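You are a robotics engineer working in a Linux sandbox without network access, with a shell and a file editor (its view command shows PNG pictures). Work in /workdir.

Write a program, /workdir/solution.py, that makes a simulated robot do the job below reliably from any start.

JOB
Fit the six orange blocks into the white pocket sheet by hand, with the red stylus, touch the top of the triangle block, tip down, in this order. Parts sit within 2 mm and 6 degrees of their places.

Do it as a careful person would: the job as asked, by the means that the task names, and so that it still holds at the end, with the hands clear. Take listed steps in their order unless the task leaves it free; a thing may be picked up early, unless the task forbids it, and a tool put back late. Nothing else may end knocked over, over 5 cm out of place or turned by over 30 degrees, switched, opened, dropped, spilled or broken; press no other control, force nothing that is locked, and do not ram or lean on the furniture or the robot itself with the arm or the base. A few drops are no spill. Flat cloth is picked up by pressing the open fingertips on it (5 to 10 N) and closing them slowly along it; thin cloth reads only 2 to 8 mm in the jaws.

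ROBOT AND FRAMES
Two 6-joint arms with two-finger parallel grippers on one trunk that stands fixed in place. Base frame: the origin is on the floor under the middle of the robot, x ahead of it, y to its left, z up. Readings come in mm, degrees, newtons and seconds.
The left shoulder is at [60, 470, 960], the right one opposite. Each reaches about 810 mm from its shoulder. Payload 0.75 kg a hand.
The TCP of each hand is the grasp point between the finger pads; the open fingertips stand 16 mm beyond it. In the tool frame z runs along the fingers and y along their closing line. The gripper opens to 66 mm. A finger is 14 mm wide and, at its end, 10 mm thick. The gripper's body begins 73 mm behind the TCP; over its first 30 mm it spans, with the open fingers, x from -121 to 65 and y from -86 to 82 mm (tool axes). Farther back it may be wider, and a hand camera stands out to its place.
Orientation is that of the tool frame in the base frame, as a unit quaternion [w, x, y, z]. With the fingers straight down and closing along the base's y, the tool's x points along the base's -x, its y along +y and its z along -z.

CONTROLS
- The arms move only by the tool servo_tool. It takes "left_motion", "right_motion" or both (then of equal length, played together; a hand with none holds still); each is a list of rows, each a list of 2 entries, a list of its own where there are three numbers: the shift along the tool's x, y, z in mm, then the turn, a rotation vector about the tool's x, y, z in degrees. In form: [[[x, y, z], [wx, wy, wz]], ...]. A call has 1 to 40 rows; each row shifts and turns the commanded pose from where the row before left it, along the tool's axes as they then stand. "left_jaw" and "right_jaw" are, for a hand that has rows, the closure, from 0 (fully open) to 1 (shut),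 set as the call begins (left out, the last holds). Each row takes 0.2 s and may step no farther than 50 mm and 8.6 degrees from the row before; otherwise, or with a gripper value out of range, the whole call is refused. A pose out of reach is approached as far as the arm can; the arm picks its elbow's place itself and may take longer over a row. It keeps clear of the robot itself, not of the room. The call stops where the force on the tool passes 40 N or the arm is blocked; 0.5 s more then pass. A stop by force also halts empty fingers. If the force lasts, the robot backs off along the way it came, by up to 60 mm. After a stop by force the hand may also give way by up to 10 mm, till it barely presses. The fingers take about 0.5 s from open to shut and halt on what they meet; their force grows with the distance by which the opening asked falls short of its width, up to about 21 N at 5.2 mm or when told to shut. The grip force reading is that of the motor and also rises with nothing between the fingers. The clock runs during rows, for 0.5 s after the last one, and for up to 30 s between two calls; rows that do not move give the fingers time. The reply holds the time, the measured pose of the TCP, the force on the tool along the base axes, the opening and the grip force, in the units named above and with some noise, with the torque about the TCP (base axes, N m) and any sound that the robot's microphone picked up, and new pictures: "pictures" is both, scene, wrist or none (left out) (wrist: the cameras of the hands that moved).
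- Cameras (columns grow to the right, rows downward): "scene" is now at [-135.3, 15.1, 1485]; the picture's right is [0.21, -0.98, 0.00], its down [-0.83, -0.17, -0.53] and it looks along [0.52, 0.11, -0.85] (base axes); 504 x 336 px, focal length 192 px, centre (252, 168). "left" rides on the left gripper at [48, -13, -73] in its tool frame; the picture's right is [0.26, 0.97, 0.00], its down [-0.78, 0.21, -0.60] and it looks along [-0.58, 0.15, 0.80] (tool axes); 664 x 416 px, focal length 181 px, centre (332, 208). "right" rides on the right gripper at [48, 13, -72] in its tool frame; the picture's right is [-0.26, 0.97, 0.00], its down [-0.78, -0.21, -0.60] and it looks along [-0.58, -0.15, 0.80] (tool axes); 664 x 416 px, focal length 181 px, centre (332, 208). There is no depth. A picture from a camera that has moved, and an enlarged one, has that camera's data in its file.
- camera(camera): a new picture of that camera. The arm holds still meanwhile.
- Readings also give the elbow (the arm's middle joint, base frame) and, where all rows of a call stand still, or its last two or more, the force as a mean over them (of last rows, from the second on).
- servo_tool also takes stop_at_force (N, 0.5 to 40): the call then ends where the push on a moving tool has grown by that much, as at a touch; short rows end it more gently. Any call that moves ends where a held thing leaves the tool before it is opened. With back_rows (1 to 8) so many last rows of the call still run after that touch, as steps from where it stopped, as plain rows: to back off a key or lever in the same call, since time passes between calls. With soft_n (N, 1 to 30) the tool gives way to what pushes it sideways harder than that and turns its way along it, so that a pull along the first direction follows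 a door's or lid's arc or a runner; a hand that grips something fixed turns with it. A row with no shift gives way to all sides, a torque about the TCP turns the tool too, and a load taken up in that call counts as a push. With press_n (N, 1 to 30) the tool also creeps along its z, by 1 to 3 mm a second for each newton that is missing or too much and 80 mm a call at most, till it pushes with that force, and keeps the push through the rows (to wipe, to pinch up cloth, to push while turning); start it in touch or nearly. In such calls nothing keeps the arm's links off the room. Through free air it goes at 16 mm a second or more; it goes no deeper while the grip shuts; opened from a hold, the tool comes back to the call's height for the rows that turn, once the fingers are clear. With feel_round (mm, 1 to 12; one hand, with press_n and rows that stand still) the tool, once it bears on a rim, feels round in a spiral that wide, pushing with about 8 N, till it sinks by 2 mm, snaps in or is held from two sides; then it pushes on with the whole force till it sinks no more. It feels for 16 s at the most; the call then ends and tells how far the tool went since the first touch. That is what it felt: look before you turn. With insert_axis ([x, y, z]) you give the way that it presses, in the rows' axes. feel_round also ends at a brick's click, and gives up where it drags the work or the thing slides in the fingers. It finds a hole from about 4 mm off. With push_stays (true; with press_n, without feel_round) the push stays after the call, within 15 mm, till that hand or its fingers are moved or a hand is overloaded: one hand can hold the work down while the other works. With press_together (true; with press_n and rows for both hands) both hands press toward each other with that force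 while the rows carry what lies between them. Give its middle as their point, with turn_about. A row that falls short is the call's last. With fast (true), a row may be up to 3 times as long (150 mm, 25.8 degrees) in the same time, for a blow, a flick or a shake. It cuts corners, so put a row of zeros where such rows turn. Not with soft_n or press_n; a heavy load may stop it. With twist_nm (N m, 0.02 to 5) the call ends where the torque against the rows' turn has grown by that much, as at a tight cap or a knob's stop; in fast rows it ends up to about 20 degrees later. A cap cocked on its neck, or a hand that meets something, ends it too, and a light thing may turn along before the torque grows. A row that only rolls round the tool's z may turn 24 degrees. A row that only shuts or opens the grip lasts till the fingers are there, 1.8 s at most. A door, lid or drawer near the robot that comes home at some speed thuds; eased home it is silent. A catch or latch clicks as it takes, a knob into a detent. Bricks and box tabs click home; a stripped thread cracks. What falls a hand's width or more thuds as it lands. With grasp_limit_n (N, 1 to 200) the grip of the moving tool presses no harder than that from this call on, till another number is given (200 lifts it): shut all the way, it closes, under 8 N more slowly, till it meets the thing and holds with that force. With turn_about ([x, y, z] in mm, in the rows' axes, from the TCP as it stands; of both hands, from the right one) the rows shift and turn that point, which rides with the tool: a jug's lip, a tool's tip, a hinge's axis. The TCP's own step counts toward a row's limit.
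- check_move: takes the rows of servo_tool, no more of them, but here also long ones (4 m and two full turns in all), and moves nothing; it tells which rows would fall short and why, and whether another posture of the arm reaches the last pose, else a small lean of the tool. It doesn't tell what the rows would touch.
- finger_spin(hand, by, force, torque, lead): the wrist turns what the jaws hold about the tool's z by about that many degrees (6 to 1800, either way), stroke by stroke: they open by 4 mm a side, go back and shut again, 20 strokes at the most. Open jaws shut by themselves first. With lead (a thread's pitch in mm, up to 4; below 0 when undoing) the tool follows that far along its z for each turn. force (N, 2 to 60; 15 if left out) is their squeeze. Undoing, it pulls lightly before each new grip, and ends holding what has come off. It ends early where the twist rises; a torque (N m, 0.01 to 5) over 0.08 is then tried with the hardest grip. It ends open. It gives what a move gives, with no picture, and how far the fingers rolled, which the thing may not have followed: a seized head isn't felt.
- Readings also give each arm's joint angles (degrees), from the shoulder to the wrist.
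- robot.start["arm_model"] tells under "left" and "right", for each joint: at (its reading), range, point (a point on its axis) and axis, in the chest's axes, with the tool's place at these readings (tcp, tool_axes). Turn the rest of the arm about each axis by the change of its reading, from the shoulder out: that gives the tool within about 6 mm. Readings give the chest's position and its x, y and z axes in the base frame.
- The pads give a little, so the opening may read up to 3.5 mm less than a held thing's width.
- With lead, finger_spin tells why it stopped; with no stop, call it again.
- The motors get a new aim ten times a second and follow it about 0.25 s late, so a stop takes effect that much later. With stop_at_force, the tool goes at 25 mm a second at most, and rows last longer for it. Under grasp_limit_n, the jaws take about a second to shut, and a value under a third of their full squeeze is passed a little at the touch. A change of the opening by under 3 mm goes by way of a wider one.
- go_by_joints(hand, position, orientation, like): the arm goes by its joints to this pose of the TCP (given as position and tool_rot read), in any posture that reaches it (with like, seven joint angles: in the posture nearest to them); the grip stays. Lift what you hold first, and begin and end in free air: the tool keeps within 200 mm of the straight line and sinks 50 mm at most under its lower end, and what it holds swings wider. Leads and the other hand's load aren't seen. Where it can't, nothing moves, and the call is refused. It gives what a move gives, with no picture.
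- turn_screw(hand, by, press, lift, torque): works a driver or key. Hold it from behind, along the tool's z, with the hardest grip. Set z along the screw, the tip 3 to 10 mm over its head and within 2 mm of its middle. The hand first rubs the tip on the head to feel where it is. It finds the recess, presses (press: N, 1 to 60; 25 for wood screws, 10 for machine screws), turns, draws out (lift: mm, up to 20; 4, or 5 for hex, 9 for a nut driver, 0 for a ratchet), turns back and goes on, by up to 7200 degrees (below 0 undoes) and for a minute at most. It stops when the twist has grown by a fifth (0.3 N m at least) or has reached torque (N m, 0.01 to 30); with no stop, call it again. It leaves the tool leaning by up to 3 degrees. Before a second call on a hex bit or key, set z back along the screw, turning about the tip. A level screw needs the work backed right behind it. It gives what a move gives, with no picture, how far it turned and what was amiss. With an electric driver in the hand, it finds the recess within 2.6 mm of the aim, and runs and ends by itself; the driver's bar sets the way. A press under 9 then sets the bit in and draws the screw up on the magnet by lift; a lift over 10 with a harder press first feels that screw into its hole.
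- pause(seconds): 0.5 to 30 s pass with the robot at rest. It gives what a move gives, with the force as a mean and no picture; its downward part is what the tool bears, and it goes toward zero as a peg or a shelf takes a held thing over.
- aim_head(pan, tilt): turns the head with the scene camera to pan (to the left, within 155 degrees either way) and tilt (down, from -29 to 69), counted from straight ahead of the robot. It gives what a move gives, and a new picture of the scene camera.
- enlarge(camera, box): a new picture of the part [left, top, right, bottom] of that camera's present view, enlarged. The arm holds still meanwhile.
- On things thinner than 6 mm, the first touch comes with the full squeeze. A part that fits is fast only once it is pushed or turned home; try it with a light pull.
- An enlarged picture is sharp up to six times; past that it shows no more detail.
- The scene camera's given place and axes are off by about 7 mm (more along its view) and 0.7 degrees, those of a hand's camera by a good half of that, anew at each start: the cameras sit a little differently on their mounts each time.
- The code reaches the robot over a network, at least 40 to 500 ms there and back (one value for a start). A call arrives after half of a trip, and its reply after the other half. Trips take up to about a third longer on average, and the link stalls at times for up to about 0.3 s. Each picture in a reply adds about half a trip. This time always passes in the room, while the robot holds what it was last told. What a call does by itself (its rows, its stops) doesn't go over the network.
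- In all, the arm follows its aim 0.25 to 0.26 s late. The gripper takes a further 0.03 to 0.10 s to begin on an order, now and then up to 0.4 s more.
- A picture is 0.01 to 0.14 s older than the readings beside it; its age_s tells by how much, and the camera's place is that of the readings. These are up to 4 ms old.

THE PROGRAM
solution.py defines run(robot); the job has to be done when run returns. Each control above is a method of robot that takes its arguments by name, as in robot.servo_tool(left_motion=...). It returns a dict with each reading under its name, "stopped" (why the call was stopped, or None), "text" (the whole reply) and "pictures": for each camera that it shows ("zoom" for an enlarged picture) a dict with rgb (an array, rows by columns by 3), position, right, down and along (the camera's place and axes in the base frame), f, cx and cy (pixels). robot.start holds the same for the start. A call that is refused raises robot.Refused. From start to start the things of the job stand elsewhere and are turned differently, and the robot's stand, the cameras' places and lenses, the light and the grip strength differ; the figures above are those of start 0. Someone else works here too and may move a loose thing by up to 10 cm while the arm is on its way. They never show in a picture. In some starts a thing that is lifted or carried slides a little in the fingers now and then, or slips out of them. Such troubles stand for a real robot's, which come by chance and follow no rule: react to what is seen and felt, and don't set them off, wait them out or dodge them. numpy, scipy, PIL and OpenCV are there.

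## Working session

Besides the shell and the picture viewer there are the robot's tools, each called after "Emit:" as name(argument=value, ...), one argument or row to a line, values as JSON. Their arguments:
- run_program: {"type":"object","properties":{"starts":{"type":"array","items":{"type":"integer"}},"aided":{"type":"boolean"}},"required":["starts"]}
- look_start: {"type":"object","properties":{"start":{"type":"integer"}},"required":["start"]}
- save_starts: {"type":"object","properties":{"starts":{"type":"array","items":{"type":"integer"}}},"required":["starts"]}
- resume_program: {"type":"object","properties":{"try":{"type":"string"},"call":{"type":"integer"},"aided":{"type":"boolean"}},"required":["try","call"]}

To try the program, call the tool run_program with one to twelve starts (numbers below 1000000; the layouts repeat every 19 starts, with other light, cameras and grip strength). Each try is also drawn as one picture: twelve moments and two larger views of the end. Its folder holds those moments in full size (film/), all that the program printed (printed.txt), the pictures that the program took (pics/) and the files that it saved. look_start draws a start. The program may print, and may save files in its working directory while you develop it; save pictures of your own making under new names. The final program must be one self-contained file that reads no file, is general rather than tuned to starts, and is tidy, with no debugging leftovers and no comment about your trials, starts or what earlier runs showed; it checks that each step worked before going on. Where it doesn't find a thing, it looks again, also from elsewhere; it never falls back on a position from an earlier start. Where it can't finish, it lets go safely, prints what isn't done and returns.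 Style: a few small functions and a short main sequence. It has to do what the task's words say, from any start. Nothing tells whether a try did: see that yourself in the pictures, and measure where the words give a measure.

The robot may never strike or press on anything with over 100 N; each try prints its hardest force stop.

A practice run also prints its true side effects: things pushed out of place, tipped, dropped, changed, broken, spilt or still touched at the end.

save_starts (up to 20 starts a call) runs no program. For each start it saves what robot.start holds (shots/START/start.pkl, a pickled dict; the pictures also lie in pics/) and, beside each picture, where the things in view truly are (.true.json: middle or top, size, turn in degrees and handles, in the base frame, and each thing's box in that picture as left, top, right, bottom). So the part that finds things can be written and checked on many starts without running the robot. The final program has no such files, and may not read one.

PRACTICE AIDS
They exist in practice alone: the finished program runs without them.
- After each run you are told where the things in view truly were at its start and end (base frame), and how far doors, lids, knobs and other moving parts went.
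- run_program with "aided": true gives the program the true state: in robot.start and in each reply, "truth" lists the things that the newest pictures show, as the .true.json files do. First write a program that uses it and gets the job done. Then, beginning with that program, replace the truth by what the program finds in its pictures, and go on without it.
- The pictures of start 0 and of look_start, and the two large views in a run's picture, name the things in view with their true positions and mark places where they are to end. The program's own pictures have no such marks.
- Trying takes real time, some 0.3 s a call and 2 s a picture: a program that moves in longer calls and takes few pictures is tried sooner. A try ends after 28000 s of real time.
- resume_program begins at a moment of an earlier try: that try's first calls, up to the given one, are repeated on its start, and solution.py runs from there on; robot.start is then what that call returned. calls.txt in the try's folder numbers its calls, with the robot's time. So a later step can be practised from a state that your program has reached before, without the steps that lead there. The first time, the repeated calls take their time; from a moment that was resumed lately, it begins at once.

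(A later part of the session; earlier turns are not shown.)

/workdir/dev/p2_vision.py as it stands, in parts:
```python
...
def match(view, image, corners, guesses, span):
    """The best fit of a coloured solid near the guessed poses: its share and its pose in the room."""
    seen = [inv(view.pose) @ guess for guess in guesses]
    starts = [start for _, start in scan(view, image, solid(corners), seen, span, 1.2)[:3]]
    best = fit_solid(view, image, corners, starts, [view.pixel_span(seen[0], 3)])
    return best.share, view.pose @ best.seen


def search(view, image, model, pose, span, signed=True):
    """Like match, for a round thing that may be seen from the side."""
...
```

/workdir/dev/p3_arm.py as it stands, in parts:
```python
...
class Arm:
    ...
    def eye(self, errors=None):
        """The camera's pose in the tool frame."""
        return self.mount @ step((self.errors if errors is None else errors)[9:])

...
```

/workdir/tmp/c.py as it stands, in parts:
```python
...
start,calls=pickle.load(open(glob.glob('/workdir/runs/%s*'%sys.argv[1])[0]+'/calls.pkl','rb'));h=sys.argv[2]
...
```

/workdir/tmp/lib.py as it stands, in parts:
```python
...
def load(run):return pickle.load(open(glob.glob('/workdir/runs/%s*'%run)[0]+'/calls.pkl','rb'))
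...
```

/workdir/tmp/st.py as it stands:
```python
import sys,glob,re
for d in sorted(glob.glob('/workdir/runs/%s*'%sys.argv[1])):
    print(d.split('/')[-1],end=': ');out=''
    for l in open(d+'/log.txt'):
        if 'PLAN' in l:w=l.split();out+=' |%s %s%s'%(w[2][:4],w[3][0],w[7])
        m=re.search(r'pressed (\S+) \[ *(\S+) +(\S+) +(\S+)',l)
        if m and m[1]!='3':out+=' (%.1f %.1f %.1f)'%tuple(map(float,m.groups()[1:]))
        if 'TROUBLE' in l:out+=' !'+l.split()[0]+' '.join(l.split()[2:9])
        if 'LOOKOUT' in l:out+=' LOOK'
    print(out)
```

View /workdir/runs/021_start6/film.png

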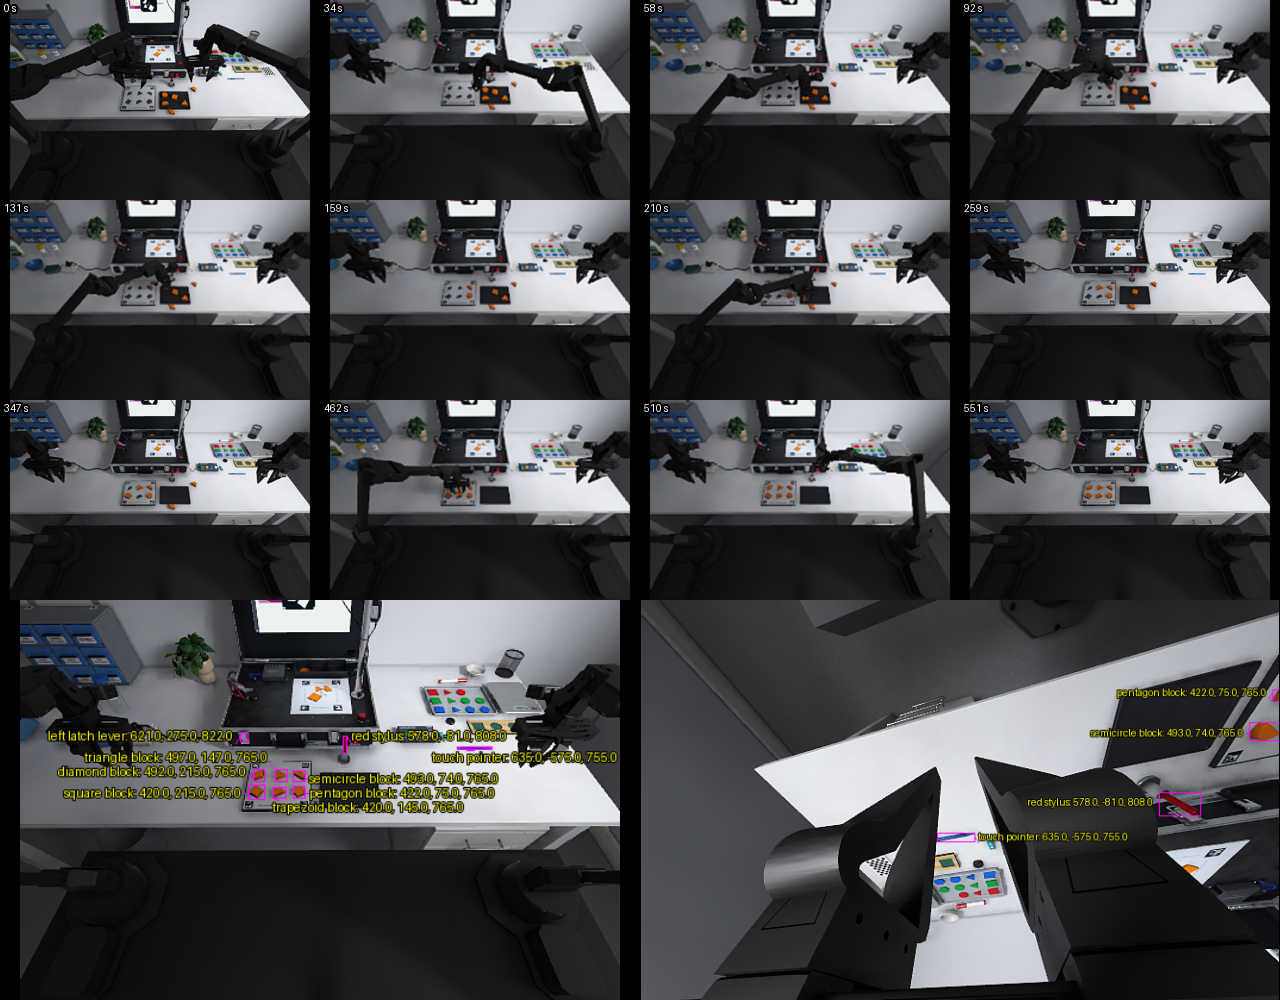

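```bash
cd /workdir/tmp && grep -h -B7 -A6 LOOKOUT ../runs/021_start3/log.txt | cut -c1-150 | head -60
```

```text
[240]   sits? diamond share 1.00 xy 1.0 z 0.2
[240]   sits? semicircle share 0.93 xy 0.4 z -0.3
[240]   sits? pentagon share 0.92 xy 0.7 z -0.2
[240]   sits? triangle share 1.00 xy 0.4 z -0.0
[240]   tray 1.25 [ 391.57 -106.47  744.49]
[241]   trapezoid 1.00 [ 373.65 -223.56  743.63] yaw -39.1 lean 5.4 next 0
[241] survey: sheet [412.15 147.52 756.49] -90.43 seated ['diamond', 'pentagon', 'semicircle', 'square', 'triangle'] loose ['trapezoid']
[241] LOOKOUT [ 400.   -100.    744.49]
[244]   calib right share 0.94 [0.94 0.94 0.94] [-0.18  1.33  0.04] [-0.11 -0.13  0.05]
[246]   standing 0.78 lying 0.45
[246]   stylus 0.78 [504.17 -23.33 754.03] [-0.  0.  1.]
[248] PLAN trapezoid right cost 7.0 tilt 16 [333.88 113.11 756.49] relay
[251]   see trapezoid 1.00 [ 0.27  0.92 -1.44] [ 0.11  0.04 -1.28]
[252]    settle 0.43 0.45 [ 0.14 -0.16  0.17 -0.17 -0.26  0.18]
--
[270]   sits? diamond share 0.99 xy 0.9 z 0.2
[270]   sits? semicircle share 0.93 xy 0.3 z -0.3
[270]   sits? pentagon share 0.92 xy 0.6 z -0.3
[270]   sits? triangle share 1.00 xy 0.4 z -0.1
[270]   tray 1.29 [ 391.55 -106.44  744.49]
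[271]   trapezoid 1.00 [335.71 113.93 755.89] yaw -50.1 lean 4.0 next 0
[271] survey: sheet [412.15 147.53 756.49] -90.43 seated ['diamond', 'pentagon', 'semicircle', 'square', 'triangle'] loose ['trapezoid']
[271] LOOKOUT [ 400.   -100.    744.49]
[274]   calib right share 0.94 [0.94 0.94 0.94] [-1.38  1.61 -0.14] [-0.06  0.09 -0.08]
[276]   standing 0.74 lying 0.43
[276]   stylus 0.74 [504.43 -23.14 753.86] [-0.  0.  1.]
[278] PLAN trapezoid left cost 0.1 tilt 0 [376.15 147.8  750.49] 
[281]   see trapezoid 1.00 [-0.27 -1.25 -0.65] [ 0.07 -0.03 -0.7 ]
[282]    settle 1.88 0.28 [ 0.    0.28 -0.59 -0.13  0.36  0.19]
--
[308]   sits? diamond share 1.00 xy 0.9 z 0.2
[308]   sits? trapezoid share 0.98 xy 0.3 z 0.5
[308]   sits? semicircle share 0.92 xy 0.3 z -0.3
[308]   sits? pentagon share 0.92 xy 0.7 z -0.2
[308]   sits? triangle share 1.00 xy 0.4 z 0.0
[308]   tray 1.30 [ 391.56 -106.36  744.49]
[308] survey: sheet [412.33 147.38 756.49] -90.42 seated ['diamond', 'pentagon', 'semicircle', 'square', 'trapezoid', 'triangle'] loose []
[308] LOOKOUT [ 400.   -100.    744.49]
[311]   calib right share 0.94 [0.94 0.94 0.62] [-0.06 -0.09  0.18] [-0.06 -0.03 -0.01]
[313]   standing 0.70 lying 0.45
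[313]   stylus 0.70 [503.84 -23.78 753.96] [-0.  0.  1.]
[315] PLAN stylus left cost 0.6 tilt 32 [448.33 147.12 768.49] 
[318]   see stylus 0.89 [ 3.65  3.44 -1.47] [ 0.23  0.33 -0.  ]
[319]    settle 1.58 2.88 [ 0.13 -0.03 -0.37 -0.33  0.05  0.31]
```

Emit:
run_program(
  starts=[11,12,15,16],
)

```text
start 11: the program ran to its end; ended at 604 s after 393 calls; force stops 0; side effects: none; picture: runs/022_start11/film.png
truly, at the start (base frame, mm): square block middle [465.0, -95.0, 763.0], turned -84.0 degrees; triangle block middle [431.0, -276.0, 759.0], turned -35.0 degrees; semicircle block middle [329.0, -20.0, 759.0], turned -7.0 degrees; pentagon block middle [467.0, -31.0, 763.0], turned -95.0 degrees; diamond block middle [395.0, -95.0, 763.0], turned -6.0 degrees; trapezoid block middle [542.0, -256.0, 759.0], turned -144.0 degrees; red stylus middle [569.0, -49.0, 808.0], turned -77.0 degrees; block tray middle [430.0, -95.0, 754.0], turned -90.0 degrees; pocket sheet middle [455.0, 145.0, 756.0], turned -90.0 degrees; stylus stand middle [569.0, -49.0, 772.0], turned -77.0 degrees; power switch middle [623.0, -123.0, 805.0], turned to 12.0 degrees (shut -12.0, open 12.0); right latch lever middle [621.0, -45.0, 822.0], turned to -0.0 degrees (shut 0.0, open 110.0); right latch loop middle [621.0, -45.0, 809.0], turned to 0.0 degrees (shut 0.0, open 170.0); carrying handle middle [619.0, 115.0, 789.0], turned to -0.0 degrees (shut 0.0, open 90.0); left latch lever middle [621.0, 275.0, 822.0], turned to -0.0 degrees (shut 0.0, open 110.0); stop button rim middle [689.0, -146.0, 854.0], turned to -0.0 degrees (shut 0.0, open 50.0)
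truly, at the end (base frame, mm): square block middle [419.0, 216.0, 765.0], turned -123.0 degrees; triangle block middle [486.0, 149.0, 765.0], turned 54.0 degrees; semicircle block middle [492.0, 75.0, 765.0], turned -128.0 degrees; pentagon block middle [420.0, 76.0, 765.0], turned -70.0 degrees; diamond block middle [491.0, 215.0, 765.0], turned 142.0 degrees; trapezoid block middle [418.0, 146.0, 765.0], turned -62.0 degrees; red stylus middle [571.0, -48.0, 808.0], turned -81.0 degrees; left latch lever middle [621.0, 275.0, 822.0], turned to -0.0 degrees (shut 0.0, open 110.0); left latch loop middle [621.0, 275.0, 809.0], turned to 0.0 degrees (shut 0.0, open 170.0); touch pointer middle [635.0, -575.0, 755.0], turned -90.0 degrees
truly, parts that move: power switch turns from -12 (shut) to 12 (open) degrees: 12 at the start, 12 to 12 on the way, 12 at the end; right latch lever turns from 0 (shut) to 110 (open) degrees: -0 at the start, -0 to -0 on the way, -0 at the end; right latch loop turns from 0 (shut) to 170 (open) degrees: 0 at the start, 0 to 0 on the way, 0 at the end; carrying handle turns from 0 (shut) to 90 (open) degrees: -0 at the start, -0 to -0 on the way, -0 at the end; left latch lever turns from 0 (shut) to 110 (open) degrees: -0 at the start, -0 to -0 on the way, -0 at the end; stop button rim turns from 0 (shut) to 50 (open) degrees: -0 at the start, -0 to -0 on the way, -0 at the end; emergency stop button slides from 0 (shut) to 4 (open) mm: -0 at the start, -0 to -0 on the way, -0 at the end; left latch loop turns from 0 (shut) to 170 (open) degrees: 0 at the start, 0 to 0 on the way, 0 at the end
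Trouble: the diamond block is not where it was seen
Stopped: nothing that is left can be seen and reached
Not done: put the stylus into its stand
real time 866 s, calls 393, pictures 150

start 12: the program ran to its end; ended at 429 s after 281 calls; force stops 0; side effects: none; picture: runs/022_start12/film.png
truly, at the start (base frame, mm): square block middle [465.0, -45.0, 763.0], turned -84.0 degrees; triangle block middle [325.0, -140.0, 759.0], turned 9.0 degrees; semicircle block middle [412.0, 12.0, 763.0], turned 83.0 degrees; pentagon block middle [467.0, 19.0, 763.0], turned -95.0 degrees; diamond block middle [333.0, -26.0, 759.0], turned 38.0 degrees; trapezoid block middle [463.0, -165.0, 759.0], turned 39.0 degrees; red stylus middle [562.0, 12.0, 808.0], turned -96.0 degrees; block tray middle [430.0, -45.0, 754.0], turned -90.0 degrees; stylus stand middle [562.0, 12.0, 772.0], turned -96.0 degrees; power switch middle [623.0, -73.0, 805.0], turned to 12.0 degrees (shut -12.0, open 12.0); right latch lever middle [621.0, 5.0, 822.0], turned to -0.0 degrees (shut 0.0, open 110.0); right latch loop middle [621.0, 5.0, 809.0], turned to 0.0 degrees (shut 0.0, open 170.0); stop button rim middle [689.0, -96.0, 854.0], turned to -0.0 degrees (shut 0.0, open 50.0); emergency stop button middle [689.0, -96.0, 854.0], slid to -0.0 (shut 0.0, open 4.0); pocket sheet middle [455.0, 195.0, 756.0], turned -90.0 degrees; keypad cord middle [682.0, -200.0, 760.0]
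truly, at the end (base frame, mm): square block middle [419.0, 266.0, 765.0], turned 56.0 degrees; triangle block middle [487.0, 200.0, 765.0], turned 54.0 degrees; semicircle block middle [493.0, 125.0, 765.0], turned -128.0 degrees; pentagon block middle [422.0, 127.0, 765.0], turned -70.0 degrees; diamond block middle [491.0, 267.0, 765.0], turned -38.0 degrees; trapezoid block middle [419.0, 197.0, 765.0], turned -62.0 degrees; red stylus middle [562.0, 11.0, 808.0], turned -95.0 degrees; left latch lever middle [621.0, 325.0, 822.0], turned to -0.0 degrees (shut 0.0, open 110.0); pocket sheet middle [456.0, 196.0, 756.0], turned -90.0 degrees; touch pointer middle [635.0, -525.0, 755.0], turned -90.0 degrees
truly, parts that move: power switch turns from -12 (shut) to 12 (open) degrees: 12 at the start, 12 to 12 on the way, 12 at the end; right latch lever turns from 0 (shut) to 110 (open) degrees: -0 at the start, -0 to -0 on the way, -0 at the end; right latch loop turns from 0 (shut) to 170 (open) degrees: 0 at the start, 0 to 0 on the way, 0 at the end; stop button rim turns from 0 (shut) to 50 (open) degrees: -0 at the start, -0 to -0 on the way, -0 at the end; emergency stop button slides from 0 (shut) to 4 (open) mm: -0 at the start, -0 to -0 on the way, -0 at the end; left latch lever turns from 0 (shut) to 110 (open) degrees: -0 at the start, -0 to -0 on the way, -0 at the end; carrying handle turns from 0 (shut) to 90 (open) degrees: -0 at the start, -0 to -0 on the way, -0 at the end; left latch loop turns from 0 (shut) to 170 (open) degrees: 0 at the start, 0 to 0 on the way, 0 at the end
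Done.
real time 652 s, calls 281, pictures 117

start 15: the program ran to its end; ended at 524 s after 339 calls; force stops 0; side effects: none; picture: runs/022_start15/film.png
truly, at the start (base frame, mm): square block middle [481.0, -37.0, 763.0], turned -85.0 degrees; triangle block middle [407.0, -123.0, 763.0], turned -124.0 degrees; semicircle block middle [413.0, 28.0, 763.0], turned -79.0 degrees; pentagon block middle [484.0, 27.0, 763.0], turned -96.0 degrees; diamond block middle [320.0, -74.0, 759.0], turned 120.0 degrees; trapezoid block middle [577.0, -183.0, 759.0], turned 170.0 degrees; red stylus middle [569.0, -27.0, 808.0], turned -93.0 degrees; pocket sheet middle [455.0, 195.0, 756.0], turned -90.0 degrees; block tray middle [446.0, -36.0, 754.0], turned -91.0 degrees; power switch middle [623.0, -73.0, 805.0], turned to 12.0 degrees (shut -12.0, open 12.0); stylus stand middle [569.0, -28.0, 772.0], turned -93.0 degrees; carrying handle middle [619.0, 165.0, 789.0], turned to -0.0 degrees (shut 0.0, open 90.0); left latch lever middle [621.0, 325.0, 822.0], turned to -0.0 degrees (shut 0.0, open 110.0); right latch lever middle [621.0, 5.0, 822.0], turned to -0.0 degrees (shut 0.0, open 110.0); left latch loop middle [621.0, 325.0, 809.0], turned to 0.0 degrees (shut 0.0, open 170.0); stop button rim middle [689.0, -96.0, 854.0], turned to -0.0 degrees (shut 0.0, open 50.0)
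truly, at the end (base frame, mm): square block middle [421.0, 270.0, 765.0], turned -34.0 degrees; triangle block middle [491.0, 193.0, 765.0], turned 173.0 degrees; semicircle block middle [492.0, 128.0, 765.0], turned -129.0 degrees; pentagon block middle [421.0, 131.0, 765.0], turned -71.0 degrees; diamond block middle [492.0, 269.0, 765.0], turned 141.0 degrees; trapezoid block middle [420.0, 199.0, 765.0], turned -63.0 degrees; red stylus middle [567.0, -25.0, 808.0], turned -94.0 degrees; left latch lever middle [621.0, 325.0, 822.0], turned to -0.0 degrees (shut 0.0, open 110.0); left latch loop middle [621.0, 325.0, 809.0], turned to 0.0 degrees (shut 0.0, open 170.0); pocket sheet middle [456.0, 199.0, 756.0], turned -91.0 degrees; touch pointer middle [635.0, -525.0, 755.0], turned -90.0 degrees
truly, parts that move: power switch turns from -12 (shut) to 12 (open) degrees: 12 at the start, 12 to 12 on the way, 12 at the end; carrying handle turns from 0 (shut) to 90 (open) degrees: -0 at the start, -0 to -0 on the way, -0 at the end; left latch lever turns from 0 (shut) to 110 (open) degrees: -0 at the start, -0 to -0 on the way, -0 at the end; right latch lever turns from 0 (shut) to 110 (open) degrees: -0 at the start, -0 to -0 on the way, -0 at the end; left latch loop turns from 0 (shut) to 170 (open) degrees: 0 at the start, 0 to 0 on the way, 0 at the end; stop button rim turns from 0 (shut) to 50 (open) degrees: -0 at the start, -0 to -0 on the way, -0 at the end; emergency stop button slides from 0 (shut) to 4 (open) mm: -0 at the start, -0 to -0 on the way, -0 at the end; capture key slides from 0 (shut) to 3 (open) mm: -0 at the start, -0 to -0 on the way, -0 at the end
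Trouble: the semicircle block is not where it was seen
Done.
real time 769 s, calls 339, pictures 138

start 16: the program ran to its end; ended at 533 s after 325 calls; force stops 0; side effects: none; picture: runs/022_start16/film.png
truly, at the start (base frame, mm): square block middle [370.0, -104.0, 763.0], turned -64.0 degrees; triangle block middle [257.0, -147.0, 759.0], turned 34.0 degrees; semicircle block middle [222.0, -24.0, 759.0], turned 37.0 degrees; pentagon block middle [322.0, 39.0, 763.0], turned -165.0 degrees; diamond block middle [300.0, -33.0, 763.0], turned -7.0 degrees; trapezoid block middle [468.0, -187.0, 759.0], turned -172.0 degrees; red stylus middle [474.0, -47.0, 808.0], turned -69.0 degrees; pocket sheet middle [355.0, 195.0, 756.0], turned -90.0 degrees; stop button rim middle [589.0, -96.0, 854.0], turned to -0.0 degrees (shut 0.0, open 50.0); power switch middle [523.0, -73.0, 805.0], turned to 12.0 degrees (shut -12.0, open 12.0); carrying handle middle [519.0, 165.0, 789.0], turned to -0.0 degrees (shut 0.0, open 90.0); block tray middle [335.0, -33.0, 754.0], turned -91.0 degrees; stylus stand middle [474.0, -47.0, 772.0], turned -69.0 degrees; right latch lever middle [521.0, 5.0, 822.0], turned to -0.0 degrees (shut 0.0, open 110.0); capture key middle [586.0, -269.0, 776.0], slid to -0.0 (shut 0.0, open 3.0); left latch lever middle [521.0, 325.0, 822.0], turned to -0.0 degrees (shut 0.0, open 110.0)
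truly, at the end (base frame, mm): square block middle [319.0, 265.0, 765.0], turned -33.0 degrees; triangle block middle [391.0, 190.0, 765.0], turned 174.0 degrees; semicircle block middle [392.0, 125.0, 765.0], turned -128.0 degrees; pentagon block middle [320.0, 123.0, 765.0], turned -142.0 degrees; diamond block middle [391.0, 265.0, 765.0], turned -38.0 degrees; trapezoid block middle [319.0, 194.0, 765.0], turned -62.0 degrees; red stylus middle [474.0, -46.0, 808.0], turned -76.0 degrees; left latch lever middle [521.0, 325.0, 822.0], turned to -0.0 degrees (shut 0.0, open 110.0); left latch loop middle [521.0, 325.0, 809.0], turned to 0.0 degrees (shut 0.0, open 170.0); touch pointer middle [535.0, -525.0, 755.0], turned -90.0 degrees; pocket sheet middle [355.0, 195.0, 756.0], turned -90.0 degrees; memory stick middle [594.0, -423.0, 754.0], turned -82.0 degrees; vision keypad middle [600.0, -320.0, 762.0], turned -90.0 degrees; carrying handle middle [519.0, 165.0, 789.0], turned to -0.0 degrees (shut 0.0, open 90.0)
truly, parts that move: stop button rim turns from 0 (shut) to 50 (open) degrees: -0 at the start, -0 to -0 on the way, -0 at the end; power switch turns from -12 (shut) to 12 (open) degrees: 12 at the start, 12 to 12 on the way, 12 at the end; carrying handle turns from 0 (shut) to 90 (open) degrees: -0 at the start, -0 to -0 on the way, -0 at the end; right latch lever turns from 0 (shut) to 110 (open) degrees: -0 at the start, -0 to -0 on the way, -0 at the end; capture key slides from 0 (shut) to 3 (open) mm: -0 at the start, -0 to -0 on the way, -0 at the end; left latch lever turns from 0 (shut) to 110 (open) degrees: -0 at the start, -0 to -0 on the way, -0 at the end; left latch loop turns from 0 (shut) to 170 (open) degrees: 0 at the start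, 0 to 0 on the way, 0 at the end; save key slides from 0 (shut) to 3 (open) mm: -0 at the start, -0 to -0 on the way, -0 at the end
Trouble: the fingers landed on something
Trouble: the left arm fell short: out of reach
Trouble: the square block is not where it was seen
Trouble: the left arm fell short: stopped in row 2 (left hand): the held thing left the tool; the commanded pose is now the measured one
Done.
real time 765 s, calls 325, pictures 130
```

```bash
cd /workdir/tmp && python3 st.py 022; tail -42 ../runs/022_start11/log.txt | grep -v sits | cut -c1-150
```

```text
022_start11:  |semi l0 (1.5 -0.2 -0.5) |pent l16 (0.1 -0.2 -0.3) |diam l24 ![102]the diamond block is not where it |tria r0 |tria l8 (-0.1 -1.1 -0.2) |squa r0 |squa l8 (0.4 -0.6 -0.2) |trap r8 |trap l8 (-0.7 0.3 -0.4) |diam r0 |diam l8 (-0.8 -0.5 -0.7) |styl l48 (3.1 -0.6 -0.6) (-0.6 0.7 -1.2) (1.6 0.1 1.1) LOOK LOOK LOOK LOOK
022_start12:  |diam l0 (-0.2 1.1 -0.8) |pent l8 (0.3 -1.0 -0.8) |semi l0 (0.2 0.6 -0.9) |tria l24 (1.5 -0.0 -0.9) |squa r8 |squa l0 (0.8 0.7 2.0) |trap r0 |trap l0 (-0.5 -0.2 -0.6) |styl l32 (0.8 -0.9 -1.7) (-0.4 0.1 -0.1) (0.7 -1.3 0.4)
022_start15:  |semi l0 ![37]the semicircle block is not where it |pent l8 (-0.1 -0.8 0.0) |diam l8 (-0.2 1.1 -1.1) |semi l16 (0.5 1.1 4.8) (1.8 0.4 -0.4) |tria r0 |tria l8 (0.6 0.0 -0.7) |trap r8 |trap l0 (0.0 0.7 -0.4) |squa r16 |squa l0 (0.2 -0.7 -0.7) |styl l40 (2.6 0.5 -1.0) (0.8 1.0 1.0) (1.5 1.1 1.7)
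022_start16:  |pent l0 (0.2 -0.2 -0.8) |diam l0 (-0.0 0.6 -0.8) |semi l0 ![111]the fingers landed on something ![115]the left arm fell short: out of |semi l0 (-0.7 0.8 -0.2) |squa l24 ![152]the square block is not where it |squa l0 (0.6 -1.0 -0.8) |tria l24 (0.5 -0.3 -1.0) |trap r8 |trap l0 ![252]the left arm fell short: stopped in |trap l0 (0.5 0.2 -0.6) |styl l36 (3.3 -0.1 -1.8) (-0.9 0.5 -0.4) (0.7 -0.4 -0.6)
[333]   see stylus 0.81 [ 0.21  0.16 -2.14] [ 0.01  0.01 -0.  ]
[334]    settle 1.37 3.62 [-0.01 -0.23  0.05 -0.08 -0.4   0.27]
[335]    settle 1.71 1.82 [ 0.02  0.33 -0.9  -0.11  0.41 -0.05]
[336]   see stylus 0.79 [ 0.06  0.09 -0.06] [-0.1  -0.05  0.  ]
[337]    settle 2.23 0.13 [ 0.14 -0.41  0.82 -0.24 -0.34  0.29]
[338]    settle 1.41 2.44 [-0.19 -0.53  0.64  0.55 -0.34 -0.45]
[339]    settle 1.04 2.08 [ 0.07  0.47 -0.67  0.22  0.47 -0.34]
[340]   sunk [-1.17  1.22  0.02]
[341]   gripped gap 11.8 of 12.5 [-0.8   0.6   0.32]
[343]   held stylus 0.87 gap 11.8 [ 1.34 -2.33  1.02  0.02 -0.07  0.29]
[345]   calib left share 1.00 [1.  0.6 1. ] [ 1.15 -1.23  0.68] [-0.19  0.1  -0.02]
[346]   held stylus 1.00 gap 11.8 [-0.23  0.25 -0.07 -0.02 -0.    0.31]
[347]    settle 2.84 2.11 [-0.1   0.09 -0.58  0.42  0.06 -0.39]
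[348]    settle 1.10 1.40 [-0.06 -0.19  0.08 -0.03  0.11 -0.29]
[349]   pressed 7 [ 3.14 -0.62 -0.62 -0.25 -0.49  0.25]
[353]   see stand 0.75 [-0.07  1.9  -1.51]
[354]   held stylus 0.89 gap 11.8 [-0.88  1.28 -1.57  0.01 -0.06 -0.6 ]
[355]    settle 1.17 4.58 [ 0.04 -0.43  0.33 -0.53 -0.55  0.55]
[356]    settle 2.65 1.98 [ 0.21 -0.49  0.64 -0.21 -0.23  0.64]
[357]    settle 0.63 2.41 [-0.1  -0.24  0.06  0.44 -0.01 -0.97]
[358]   see stand 0.69 [ 0.05 -0.37 -0.15]
[359]   held stylus 0.89 gap 11.6 [ 0.2  -0.15 -0.04  0.   -0.05  2.79]
[360]    settle 0.96 0.86 [ 0.08 -0.17  0.45 -0.66 -0.74  0.72]
[361]   pressed 0 [-0.56  0.73 -1.21  0.01  0.17  0.11]
[362]   pressed 2 [ 1.59  0.12  1.1  -0.12 -0.17  0.1 ]
[369] sheet share 0.95
[369]   tray 1.37 [439.2  -98.91 755.32]
[369] survey: sheet [461.12 137.9  767.32] -90.24 seated ['diamond', 'pentagon', 'semicircle', 'square', 'trapezoid', 'triangle'] loose []
[369] LOOKOUT [ 400.   -100.    755.32]
[372]   calib right share 0.93 [0.93 0.93 0.93] [1.45 1.24 0.17] [-0.06 -0.03  0.11]
[375] LOOKOUT [400.   100.   755.32]
[378]   calib left share 1.00 [1. 1. 1.] [ 0.07 -0.23 -0.55] [-0.1   0.    0.02]
[381] LOOKOUT [ 400.   -350.    755.32]
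[384]   calib right share 0.80 [0.8 0.8 0.8] [ 2.59  1.13 -0.91] [ 0.1  -0.11  0.1 ]
[387] LOOKOUT [400.   350.   755.32]
[390]   calib left share 0.95 [0.95 0.95 0.95] [-1.52 -0.18 -0.83] [ 0.18 -0.06  0.02]
```

```bash
cd /workdir/tmp && grep -h -B7 -A2 TROUBLE ../runs/022_start16/log.txt | grep -v sits | cut -c1-150; cat g.py m.py
```

```text
[105]    settle 4.07 15.00 [ 0.14  1.06  1.15  0.18 -1.86 -0.34]
[106]    settle 5.08 16.01 [ 0.18  1.18  1.13  0.17 -1.62  0.06]
[107]    settle 2.75 14.20 [-0.06  1.2   0.7   0.04 -1.44 -0.11]
[108]    settle 3.83 15.31 [ 0.05  1.29  0.77  0.17 -1.37 -0.05]
[109]    settle 3.47 15.09 [ 0.05  1.13  1.02 -0.2  -1.7   0.21]
[110]   sunk [ 1.43 -2.92 15.2 ]
[111]   sunk [ 1.44 -2.82 14.5 ]
[111] TROUBLE the fingers landed on something
[114] LAG [-0.82  1.48  3.28  1.83 -5.5  -0.68] [  0.48 -11.03 101.08   0.01  91.9    0.14]
[115] TROUBLE the left arm fell short: out of reach
[117] sheet share 1.00
--
[148]   triangle 1.00 [ 263.31 -153.18  742.21] yaw 34.1 lean 0.1 next 0.4
[148]   square 0.99 [ 372.41 -105.4   747.3 ] yaw 25.6 lean 0.0 next 0.36
[148]   trapezoid 0.92 [ 470.67 -188.81  742.82] yaw -173.5 lean 0.1 next 0.39
[149]   stylus 0.96 [476.13 -48.98 752.37] [-0. -0.  1.]
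[149] survey: sheet [358.2  192.86 755.92] -90.17 seated ['diamond', 'pentagon', 'semicircle'] loose ['square', 'trapezoid', 'triangle']
[149] PLAN square left cost 5.2 tilt 24 [322.4  262.97 749.92] 
[152]   see square 0.02 [-11.    14.22  -0.  ] [ 0.   -0.   12.03]
[152] TROUBLE the square block is not where it was seen
[158] sheet share 1.00
--
[246]   see trapezoid 0.88 [0.05 0.01 0.1 ] [-0.02 -0.03  0.06]
[247]    settle 0.35 0.51 [-0.03  0.08 -0.04  0.07 -0.09 -0.1 ]
[248]   sunk [0.07 0.1  0.34]
[249]   gripped gap 39.3 of 40.9 [ 0.58 -0.1  -0.65]
[250]   held trapezoid 1.00 gap 39.3 [-0.22  0.92 -0.25  0.06  0.06 -0.09]
[251] STOPPED stopped in row 2 (left hand): the held thing left the tool; the commanded pose is now the measured one
[251] LAG [-0.08  0.26  0.15  0.01  0.2  -0.09] [-60.44  60.36  49.22   1.83  70.84   2.71]
[252] TROUBLE the left arm fell short: stopped in row 2 (left hand): the held thing left the tool; the commanded pose is now the measured one
[258] sheet share 1.00
import sys,pickle,cv2,glob,numpy as np
# g.py RUN cols width calls...  -> raw pictures montage
run=glob.glob('/workdir/runs/%s*'%sys.argv[1])[0];start,calls=pickle.load(open(run+'/calls.pkl','rb'))
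cols,w=int(sys.argv[2]),int(sys.argv[3]);ims=[]
for n in sys.argv[4:]:
    p=list(calls[int(n)-1][2]['pictures'].values())[0];im=cv2.imdecode(p['rgb'],1)[...,::-1]
    im=np.ascontiguousarray(cv2.resize(im,(w,int(w*.63)),interpolation=cv2.INTER_CUBIC));cv2.putText(im,n,(4,14),0,.5,(0,255,255),1);ims.append(im)
while len(ims)%cols:ims.append(ims[0]*0)
cv2.imwrite('/workdir/tmp/a.png',np.vstack([np.hstack(ims[i:i+cols]) for i in range(0,len(ims),cols)]))
import sys,cv2,numpy as np,glob
# montage: m.py cols width files...
cols,w=int(sys.argv[1]),int(sys.argv[2]);ims=[]
for f in sys.argv[3:]:
    f=f if '/' in f else sorted(glob.glob('/workdir/tmp/draw/%s*png'%f))[-1]
    im=cv2.imread(f);im=cv2.resize(im,(w,int(w*.63)),interpolation=cv2.INTER_AREA);cv2.putText(im,f.split('/')[-1][:14],(4,14),0,.45,(0,255,255),1);ims.append(im)
while len(ims)%cols:ims.append(ims[0]*0)
cv2.imwrite('/workdir/tmp/a.png',np.vstack([np.hstack(ims[i:i+cols]) for i in range(0,len(ims),cols)]))
```

```bash
cd /workdir/tmp && sed -n '365,376p' ../runs/022_start11/calls.txt | cut -c1-140; python3 g.py 022_start11 2 660 368 369 373 379; cp a.png b.png; grep -n "" ../runs/022_start16/log.txt | grep -A14 "\[ *9[0-9]\] PLAN\|\[10[0-4]\] PLAN" | cut -c1-150 | head -16
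```

```text
365 566.1 s servo_tool
366 570.9 s servo_tool
367 571.7 s go_by_joints
368 572.8 s aim_head
369 572.9 s enlarge
370 575.2 s servo_tool
371 578.3 s servo_tool
372 578.4 s enlarge
373 578.9 s camera
374 582.2 s servo_tool
375 583.0 s go_by_joints
376 584.5 s servo_tool
87:[95] PLAN semicircle left cost 0.8 tilt 0 [394.   122.76 749.92] 
88:[98]   see semicircle 0.90 [-2.48  1.88 -2.11] [ 0.01  0.06 -0.15]
89:[99]    settle 3.28 13.91 [ 0.12  0.86  1.3   0.02 -2.03  0.21]
90:[100]    settle 3.29 13.61 [ 0.09  0.77  1.41  0.15 -2.17  0.13]
91:[101]    settle 3.00 13.40 [ 0.15  0.81  1.28  0.03 -2.09  0.24]
92:[102]    settle 3.41 11.02 [ 0.26  0.81  0.79  0.01 -1.36  0.38]
93:[103]    settle 5.83 15.62 [ 0.52  1.24  0.93  0.02 -1.71  0.62]
94:[104]   see semicircle 0.94 [0.46 0.29 0.23] [ 0.01  0.08 -0.1 ]
95:[105]    settle 4.07 15.00 [ 0.14  1.06  1.15  0.18 -1.86 -0.34]
96:[106]    settle 5.08 16.01 [ 0.18  1.18  1.13  0.17 -1.62  0.06]
97:[107]    settle 2.75 14.20 [-0.06  1.2   0.7   0.04 -1.44 -0.11]
98:[108]    settle 3.83 15.31 [ 0.05  1.29  0.77  0.17 -1.37 -0.05]
99:[109]    settle 3.47 15.09 [ 0.05  1.13  1.02 -0.2  -1.7   0.21]
100:[110]   sunk [ 1.43 -2.92 15.2 ]
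101:[111]   sunk [ 1.44 -2.82 14.5 ]
```

View /workdir/tmp/b.png

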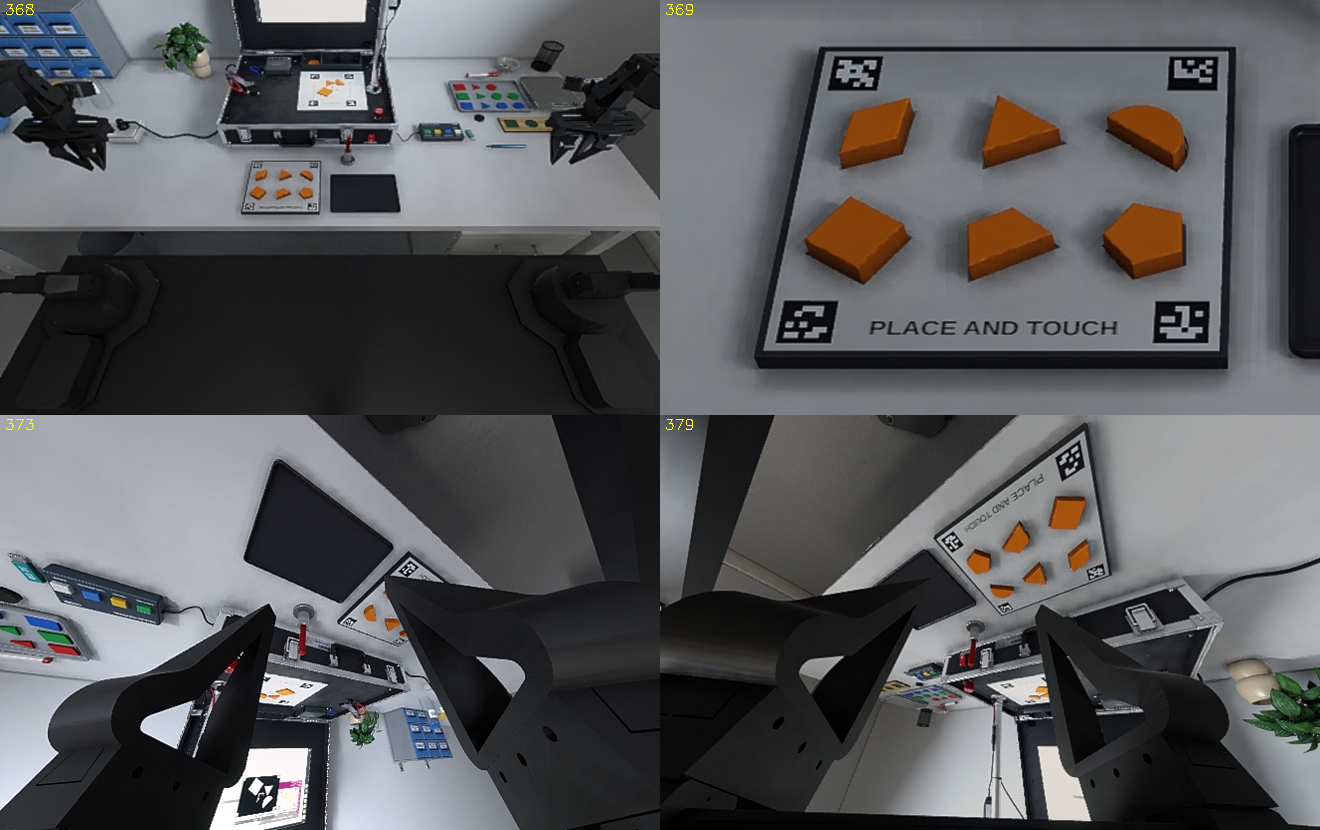

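```bash
cd /workdir/tmp && cat c.py; python3 - <<'E'
import pickle,numpy as np
np.set_printoptions(precision=1,suppress=True,linewidth=200)
s,c=pickle.load(open('/workdir/runs/022_start16/calls.pkl','rb'))
for i in range(95,116):
    n,k,r=c[i]
    print(i+1,n,len(k.get('left_motion',[])),np.array(r.get('left_position',0)),np.array(r.get('left_wrist_force',0)),np.array(r.get('left_joint angles',0)),r.get('stopped'))
for i in (96,98,109,113):print(c[i][2]['text'][:420].split('left_position')[0])
E
python3 g.py 022_start16 2 660 98 104
```

```text
import sys,pickle,glob,numpy as np
np.set_printoptions(precision=2,suppress=True,linewidth=200)
start,calls=pickle.load(open(glob.glob('/workdir/runs/%s*'%sys.argv[1])[0]+'/calls.pkl','rb'));h=sys.argv[2]
for i in range(int(sys.argv[3]),int(sys.argv[4])+1):
    n,k,r=calls[i-1]
    if h+'_position' in r: print(i,n,len(k.get(h+'_motion',[])),r['time_s'],r[h+'_position'],'F',r[h+'_wrist_force'],'gap',r[h+'_finger_gap'],r[h+'_grip_force'],r.get('sound',''),r['stopped'] or '')
96 servo_tool 4 [ 301.9  473.3 1036.3] [ 1.5 -0.1  0.3] [  0.6 -21.    0.  115.8  -1.7  86.7   0.6] None
97 servo_tool 32 [223.1 -23.8 808.2] [-2.4  3.4  0.7] [ 72.4  44.3   0.   70.3  -1.9  66.7 -70. ] None
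98 enlarge 0 0 0 0 None
99 servo_tool 8 [220.7 -25.8 799.2] [ 0.5 -0.1  1.2] [ 72.6  45.2   0.   70.6  -1.8  65.4 -70. ] None
100 servo_tool 8 [220.5 -25.8 798.9] [-0.2  0.7  0.5] [ 72.6  45.2   0.   70.6  -1.8  65.4 -70. ] None
101 servo_tool 8 [220.3 -25.5 798.7] [ 1.  -0.1  0.5] [ 72.7  45.2   0.   70.6  -1.8  65.4 -70. ] None
102 servo_tool 8 [219.2 -25.5 796.3] [-0.4 -1.6 -0.4] [ 72.8  45.2   0.   71.1  -1.7  64.6 -69.9] None
103 servo_tool 8 [217.2 -27.  800.9] [-2.1  1.9  1.2] [ 73.1  44.8   0.   70.9  -1.8  65.1 -69.6] None
104 enlarge 0 0 0 0 None
105 servo_tool 8 [220.6 -26.  800.5] [-1.9  2.2  1.6] [ 72.6  44.9   0.   70.9  -1.6  65.1 -70.8] None
106 servo_tool 8 [220.6 -27.1 801.5] [ 0.6 -0.4  1.1] [ 72.6  44.8   0.   70.8  -1.5  64.9 -70.4] None
107 servo_tool 8 [222.5 -24.6 799.7] [-0.5  1.9  1.1] [ 72.4  44.8   0.   71.2  -1.7  64.8 -70.4] None
108 servo_tool 8 [221.4 -25.9 800.8] [-0.4  1.1  0.8] [ 72.5  44.7   0.   71.2  -1.6  64.6 -70.4] None
109 servo_tool 8 [222.5 -25.4 800.6] [-1.9  1.8  1. ] [ 72.5  44.8   0.   71.   -1.9  64.8 -70.3] None
110 servo_tool 7 [222.7 -25.2 786.7] [-0.4  0.4  0.7] [ 72.4  46.2   0.   71.2  -1.9  63.5 -70.3] None
111 servo_tool 7 [222.7 -25.1 786. ] [-1.2  0.8  1.4] [ 72.4  46.3   0.   71.2  -1.9  63.4 -70.3] None
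112 servo_tool 4 [223.6 -27.  786.8] [-0.7  0.3  0.7] [ 72.4  46.3   0.   71.   -1.8  63.2 -70.3] None
113 servo_tool 7 [225.3 -32.3 849.8] [ 0.1 -0.4 -1.8] [ 72.4  41.6   0.   67.   -1.8  71.2 -69.9] None
114 servo_tool 32 [ 294.6  472.1 1060.4] [-1.3  0.3 -1.3] [ -0.6 -22.3   0.  112.3   0.   92.   -0.3] None
115 go_by_joints 0 [ 294.6  472.2 1060.5] [1.2 0.  0.8] [ -0.6 -22.2   0.  112.2   0.   92.   -0.2] None
116 aim_head 0 [ 294.6  472.2 1060.5] [0.9 0.1 1.2] [ -0.6 -22.2   0.  112.2   0.   92.   -0.2] None
time_s: 158.3

time_s: 159.6

time_s: 178.2

time_s: 189.9
```

View /workdir/runs/022_start16/film.png

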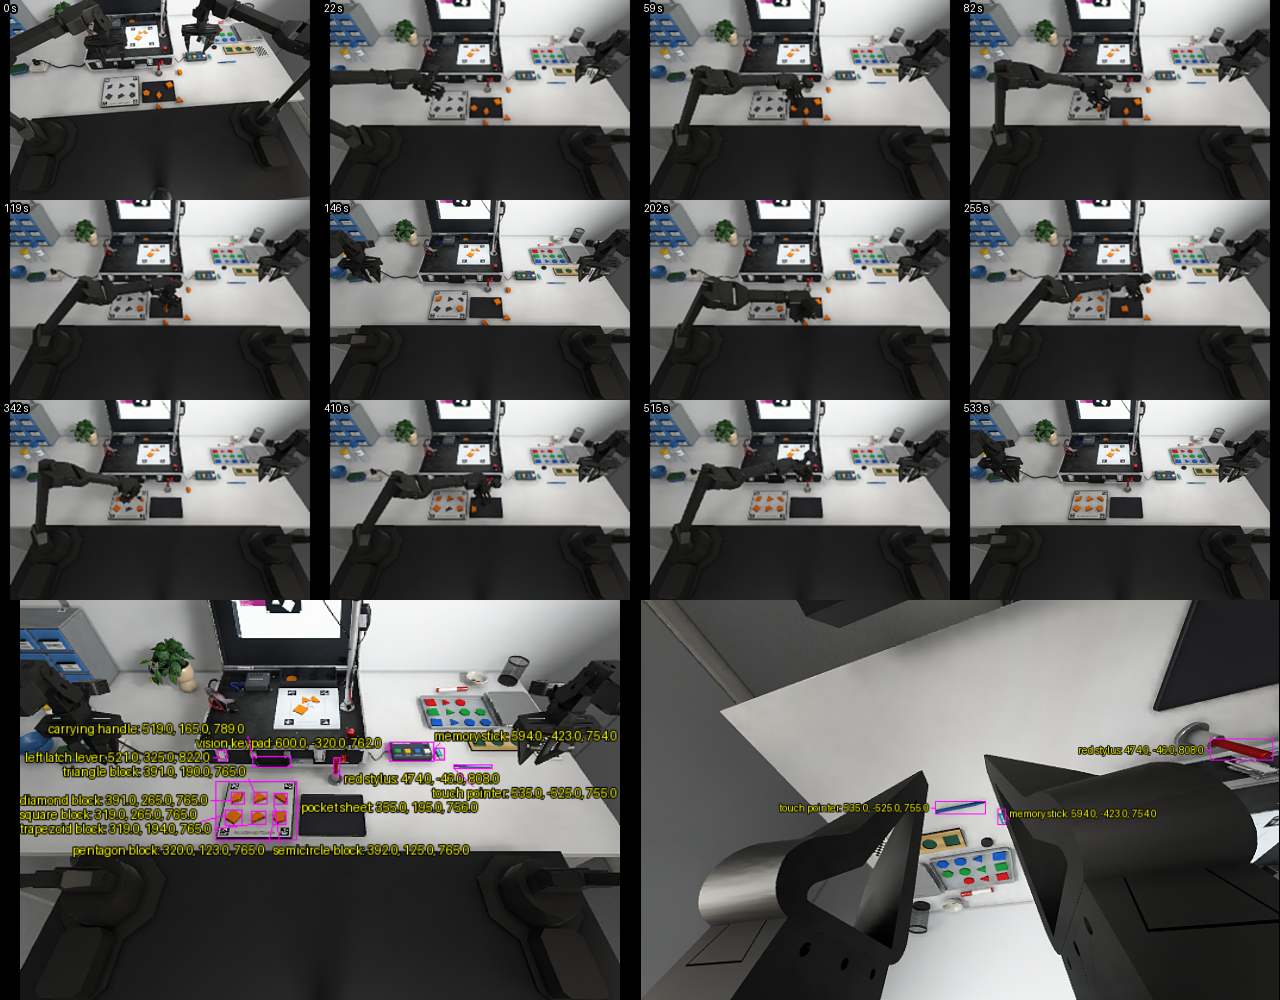

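```bash
cd /workdir && cat > solution.py <<'E'
import numpy as np, re
from scipy.spatial.transform import Rotation as R
def pose(p,yaw,tilt=0):
    T=np.eye(4);T[:3,:3]=R.from_euler('ZY',[yaw,180-tilt],degrees=True).as_matrix();T[:3,3]=p;return T
def run(robot):
    r=robot.start
    T0=np.eye(4);T0[:3,:3]=R.from_quat(np.roll(r['left_tool_rot'],-1)).as_matrix();T0[:3,3]=r['left_position']
    first=True
    for yaw in (-180+10,-140,-90,0):
      out=[]
      for x in (180,200,220,240,260,280,300,320):
        ps=[T0,pose([300,150,950],yaw/2),pose([x,100,930],yaw)]+[pose([x,100,z],yaw) for z in range(925,745,-5)]
        rows=[]
        for a,b in zip(ps,ps[1:]):
            d=np.linalg.inv(a)@b;rows.append([d[:3,3].tolist(),R.from_matrix(d[:3,:3]).as_rotvec(degrees=True).tolist()])
        t=robot.check_move(left_motion=rows)['text']
        if first:print(t[:900]);first=False
        open('t.txt','a').write('%d %d %s\n'%(yaw,x,t))
E
echo
```

```text
(no output)
```

Emit:
run_program(
  starts=[16],
  aided=true,
)

```text
start 16: the program ran to its end; ended at 4 s after 32 calls; force stops 0; side effects: none; picture: runs/023_start16/film.png
truly, at the start (base frame, mm): square block middle [370.0, -104.0, 763.0], turned -64.0 degrees; triangle block middle [257.0, -147.0, 759.0], turned 34.0 degrees; semicircle block middle [222.0, -24.0, 759.0], turned 37.0 degrees; pentagon block middle [322.0, 39.0, 763.0], turned -165.0 degrees; diamond block middle [300.0, -33.0, 763.0], turned -7.0 degrees; trapezoid block middle [468.0, -187.0, 759.0], turned -172.0 degrees; red stylus middle [474.0, -47.0, 808.0], turned -69.0 degrees; pocket sheet middle [355.0, 195.0, 756.0], turned -90.0 degrees; stop button rim middle [589.0, -96.0, 854.0], turned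 to -0.0 degrees (shut 0.0, open 50.0); power switch middle [523.0, -73.0, 805.0], turned to 12.0 degrees (shut -12.0, open 12.0); carrying handle middle [519.0, 165.0, 789.0], turned to -0.0 degrees (shut 0.0, open 90.0); block tray middle [335.0, -33.0, 754.0], turned -91.0 degrees; stylus stand middle [474.0, -47.0, 772.0], turned -69.0 degrees; right latch lever middle [521.0, 5.0, 822.0], turned to -0.0 degrees (shut 0.0, open 110.0); capture key middle [586.0, -269.0, 776.0], slid to -0.0 (shut 0.0, open 3.0); left latch lever middle [521.0, 325.0, 822.0], turned to -0.0 degrees (shut 0.0, open 110.0)
truly, at the end (base frame, mm): square block middle [370.0, -104.0, 763.0], turned -64.0 degrees; triangle block middle [257.0, -147.0, 759.0], turned 34.0 degrees; semicircle block middle [222.0, -24.0, 759.0], turned 37.0 degrees; pentagon block middle [322.0, 39.0, 763.0], turned -165.0 degrees; diamond block middle [300.0, -33.0, 763.0], turned -7.0 degrees; trapezoid block middle [468.0, -187.0, 759.0], turned -172.0 degrees; red stylus middle [474.0, -47.0, 808.0], turned -69.0 degrees; pocket sheet middle [355.0, 195.0, 756.0], turned -90.0 degrees; stop button rim middle [589.0, -96.0, 854.0], turned to -0.0 degrees (shut 0.0, open 50.0); power switch middle [523.0, -73.0, 805.0], turned to 12.0 degrees (shut -12.0, open 12.0); carrying handle middle [519.0, 165.0, 789.0], turned to -0.0 degrees (shut 0.0, open 90.0); block tray middle [335.0, -33.0, 754.0], turned -91.0 degrees; stylus stand middle [474.0, -47.0, 772.0], turned -69.0 degrees; right latch lever middle [521.0, 5.0, 822.0], turned to -0.0 degrees (shut 0.0, open 110.0); capture key middle [586.0, -269.0, 776.0], slid to -0.0 (shut 0.0, open 3.0); left latch lever middle [521.0, 325.0, 822.0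], turned to -0.0 degrees (shut 0.0, open 110.0)
truly, parts that move: stop button rim turns from 0 (shut) to 50 (open) degrees: -0 at the start, -0 to -0 on the way, -0 at the end; power switch turns from -12 (shut) to 12 (open) degrees: 12 at the start, 12 to 12 on the way, 12 at the end; carrying handle turns from 0 (shut) to 90 (open) degrees: -0 at the start, -0 to -0 on the way, -0 at the end; right latch lever turns from 0 (shut) to 110 (open) degrees: -0 at the start, -0 to -0 on the way, -0 at the end; capture key slides from 0 (shut) to 3 (open) mm: -0 at the start, -0 to -0 on the way, -0 at the end; left latch lever turns from 0 (shut) to 110 (open) degrees: -0 at the start, -0 to -0 on the way, -0 at the end
left hand would fall short: row 20, 21, 22, 23, 24, 25, 26, 27, 28, 29, 30, 31, 32, 33, 34, 35, 36, 37, 38 (row 20: the arm would meet the robot's body; short by 7.0 mm and 0.0 degrees; no clear posture reaches the last pose from here)
```

```bash
cd /workdir && python3 - <<'E'
import re
for l in open('runs/023_start16/t.txt'):
    w=l.split()
    if not w or not re.match(r'-?\d+$',w[0]):continue
    m=re.search(r'\(row (\d+): ([^;]*); short by ([\d.]+)',l)
    print(w[0],w[1],('z=%d %s %s'%(925-5*(int(m[1])-3),m[2][-16:],m[3])) if m else l[8:50].strip(),end=' | ')
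    if w[1]=='320':print()
E
```

```text
-170 180 z=840 the robot's body 7.0 | -170 200 z=805 the robot's body 5.0 | -170 220 every row is in reach | -170 240 every row is in reach | -170 260 every row is in reach | -170 280 every row is in reach | -170 300 every row is in reach | -170 320 every row is in reach | 
-140 180 z=840 the robot's body 7.0 | -140 200 z=840 the robot's body 6.0 | -140 220 z=805 the robot's body 5.0 | -140 240 z=755 the robot's body 3.0 | -140 260 every row is in reach | -140 280 every row is in reach | -140 300 every row is in reach | -140 320 every row is in reach | 
-90 180 z=840 the robot's body 6.0 | -90 200 z=840 the robot's body 6.0 | -90 220 z=810 the robot's body 6.0 | -90 240 z=755 the robot's body 6.0 | -90 260 every row is in reach | -90 280 every row is in reach | -90 300 every row is in reach | -90 320 every row is in reach | 
0 180 z=840 the robot's body 6.0 | 0 200 z=780 the robot's body 4.0 | 0 220 z=755 the robot's body 4.0 | 0 240 ery row is in reach | 0 260 ery row is in reach | 0 280 ery row is in reach | 0 300 ery row is in reach | 0 320 ery row is in reach | 
```

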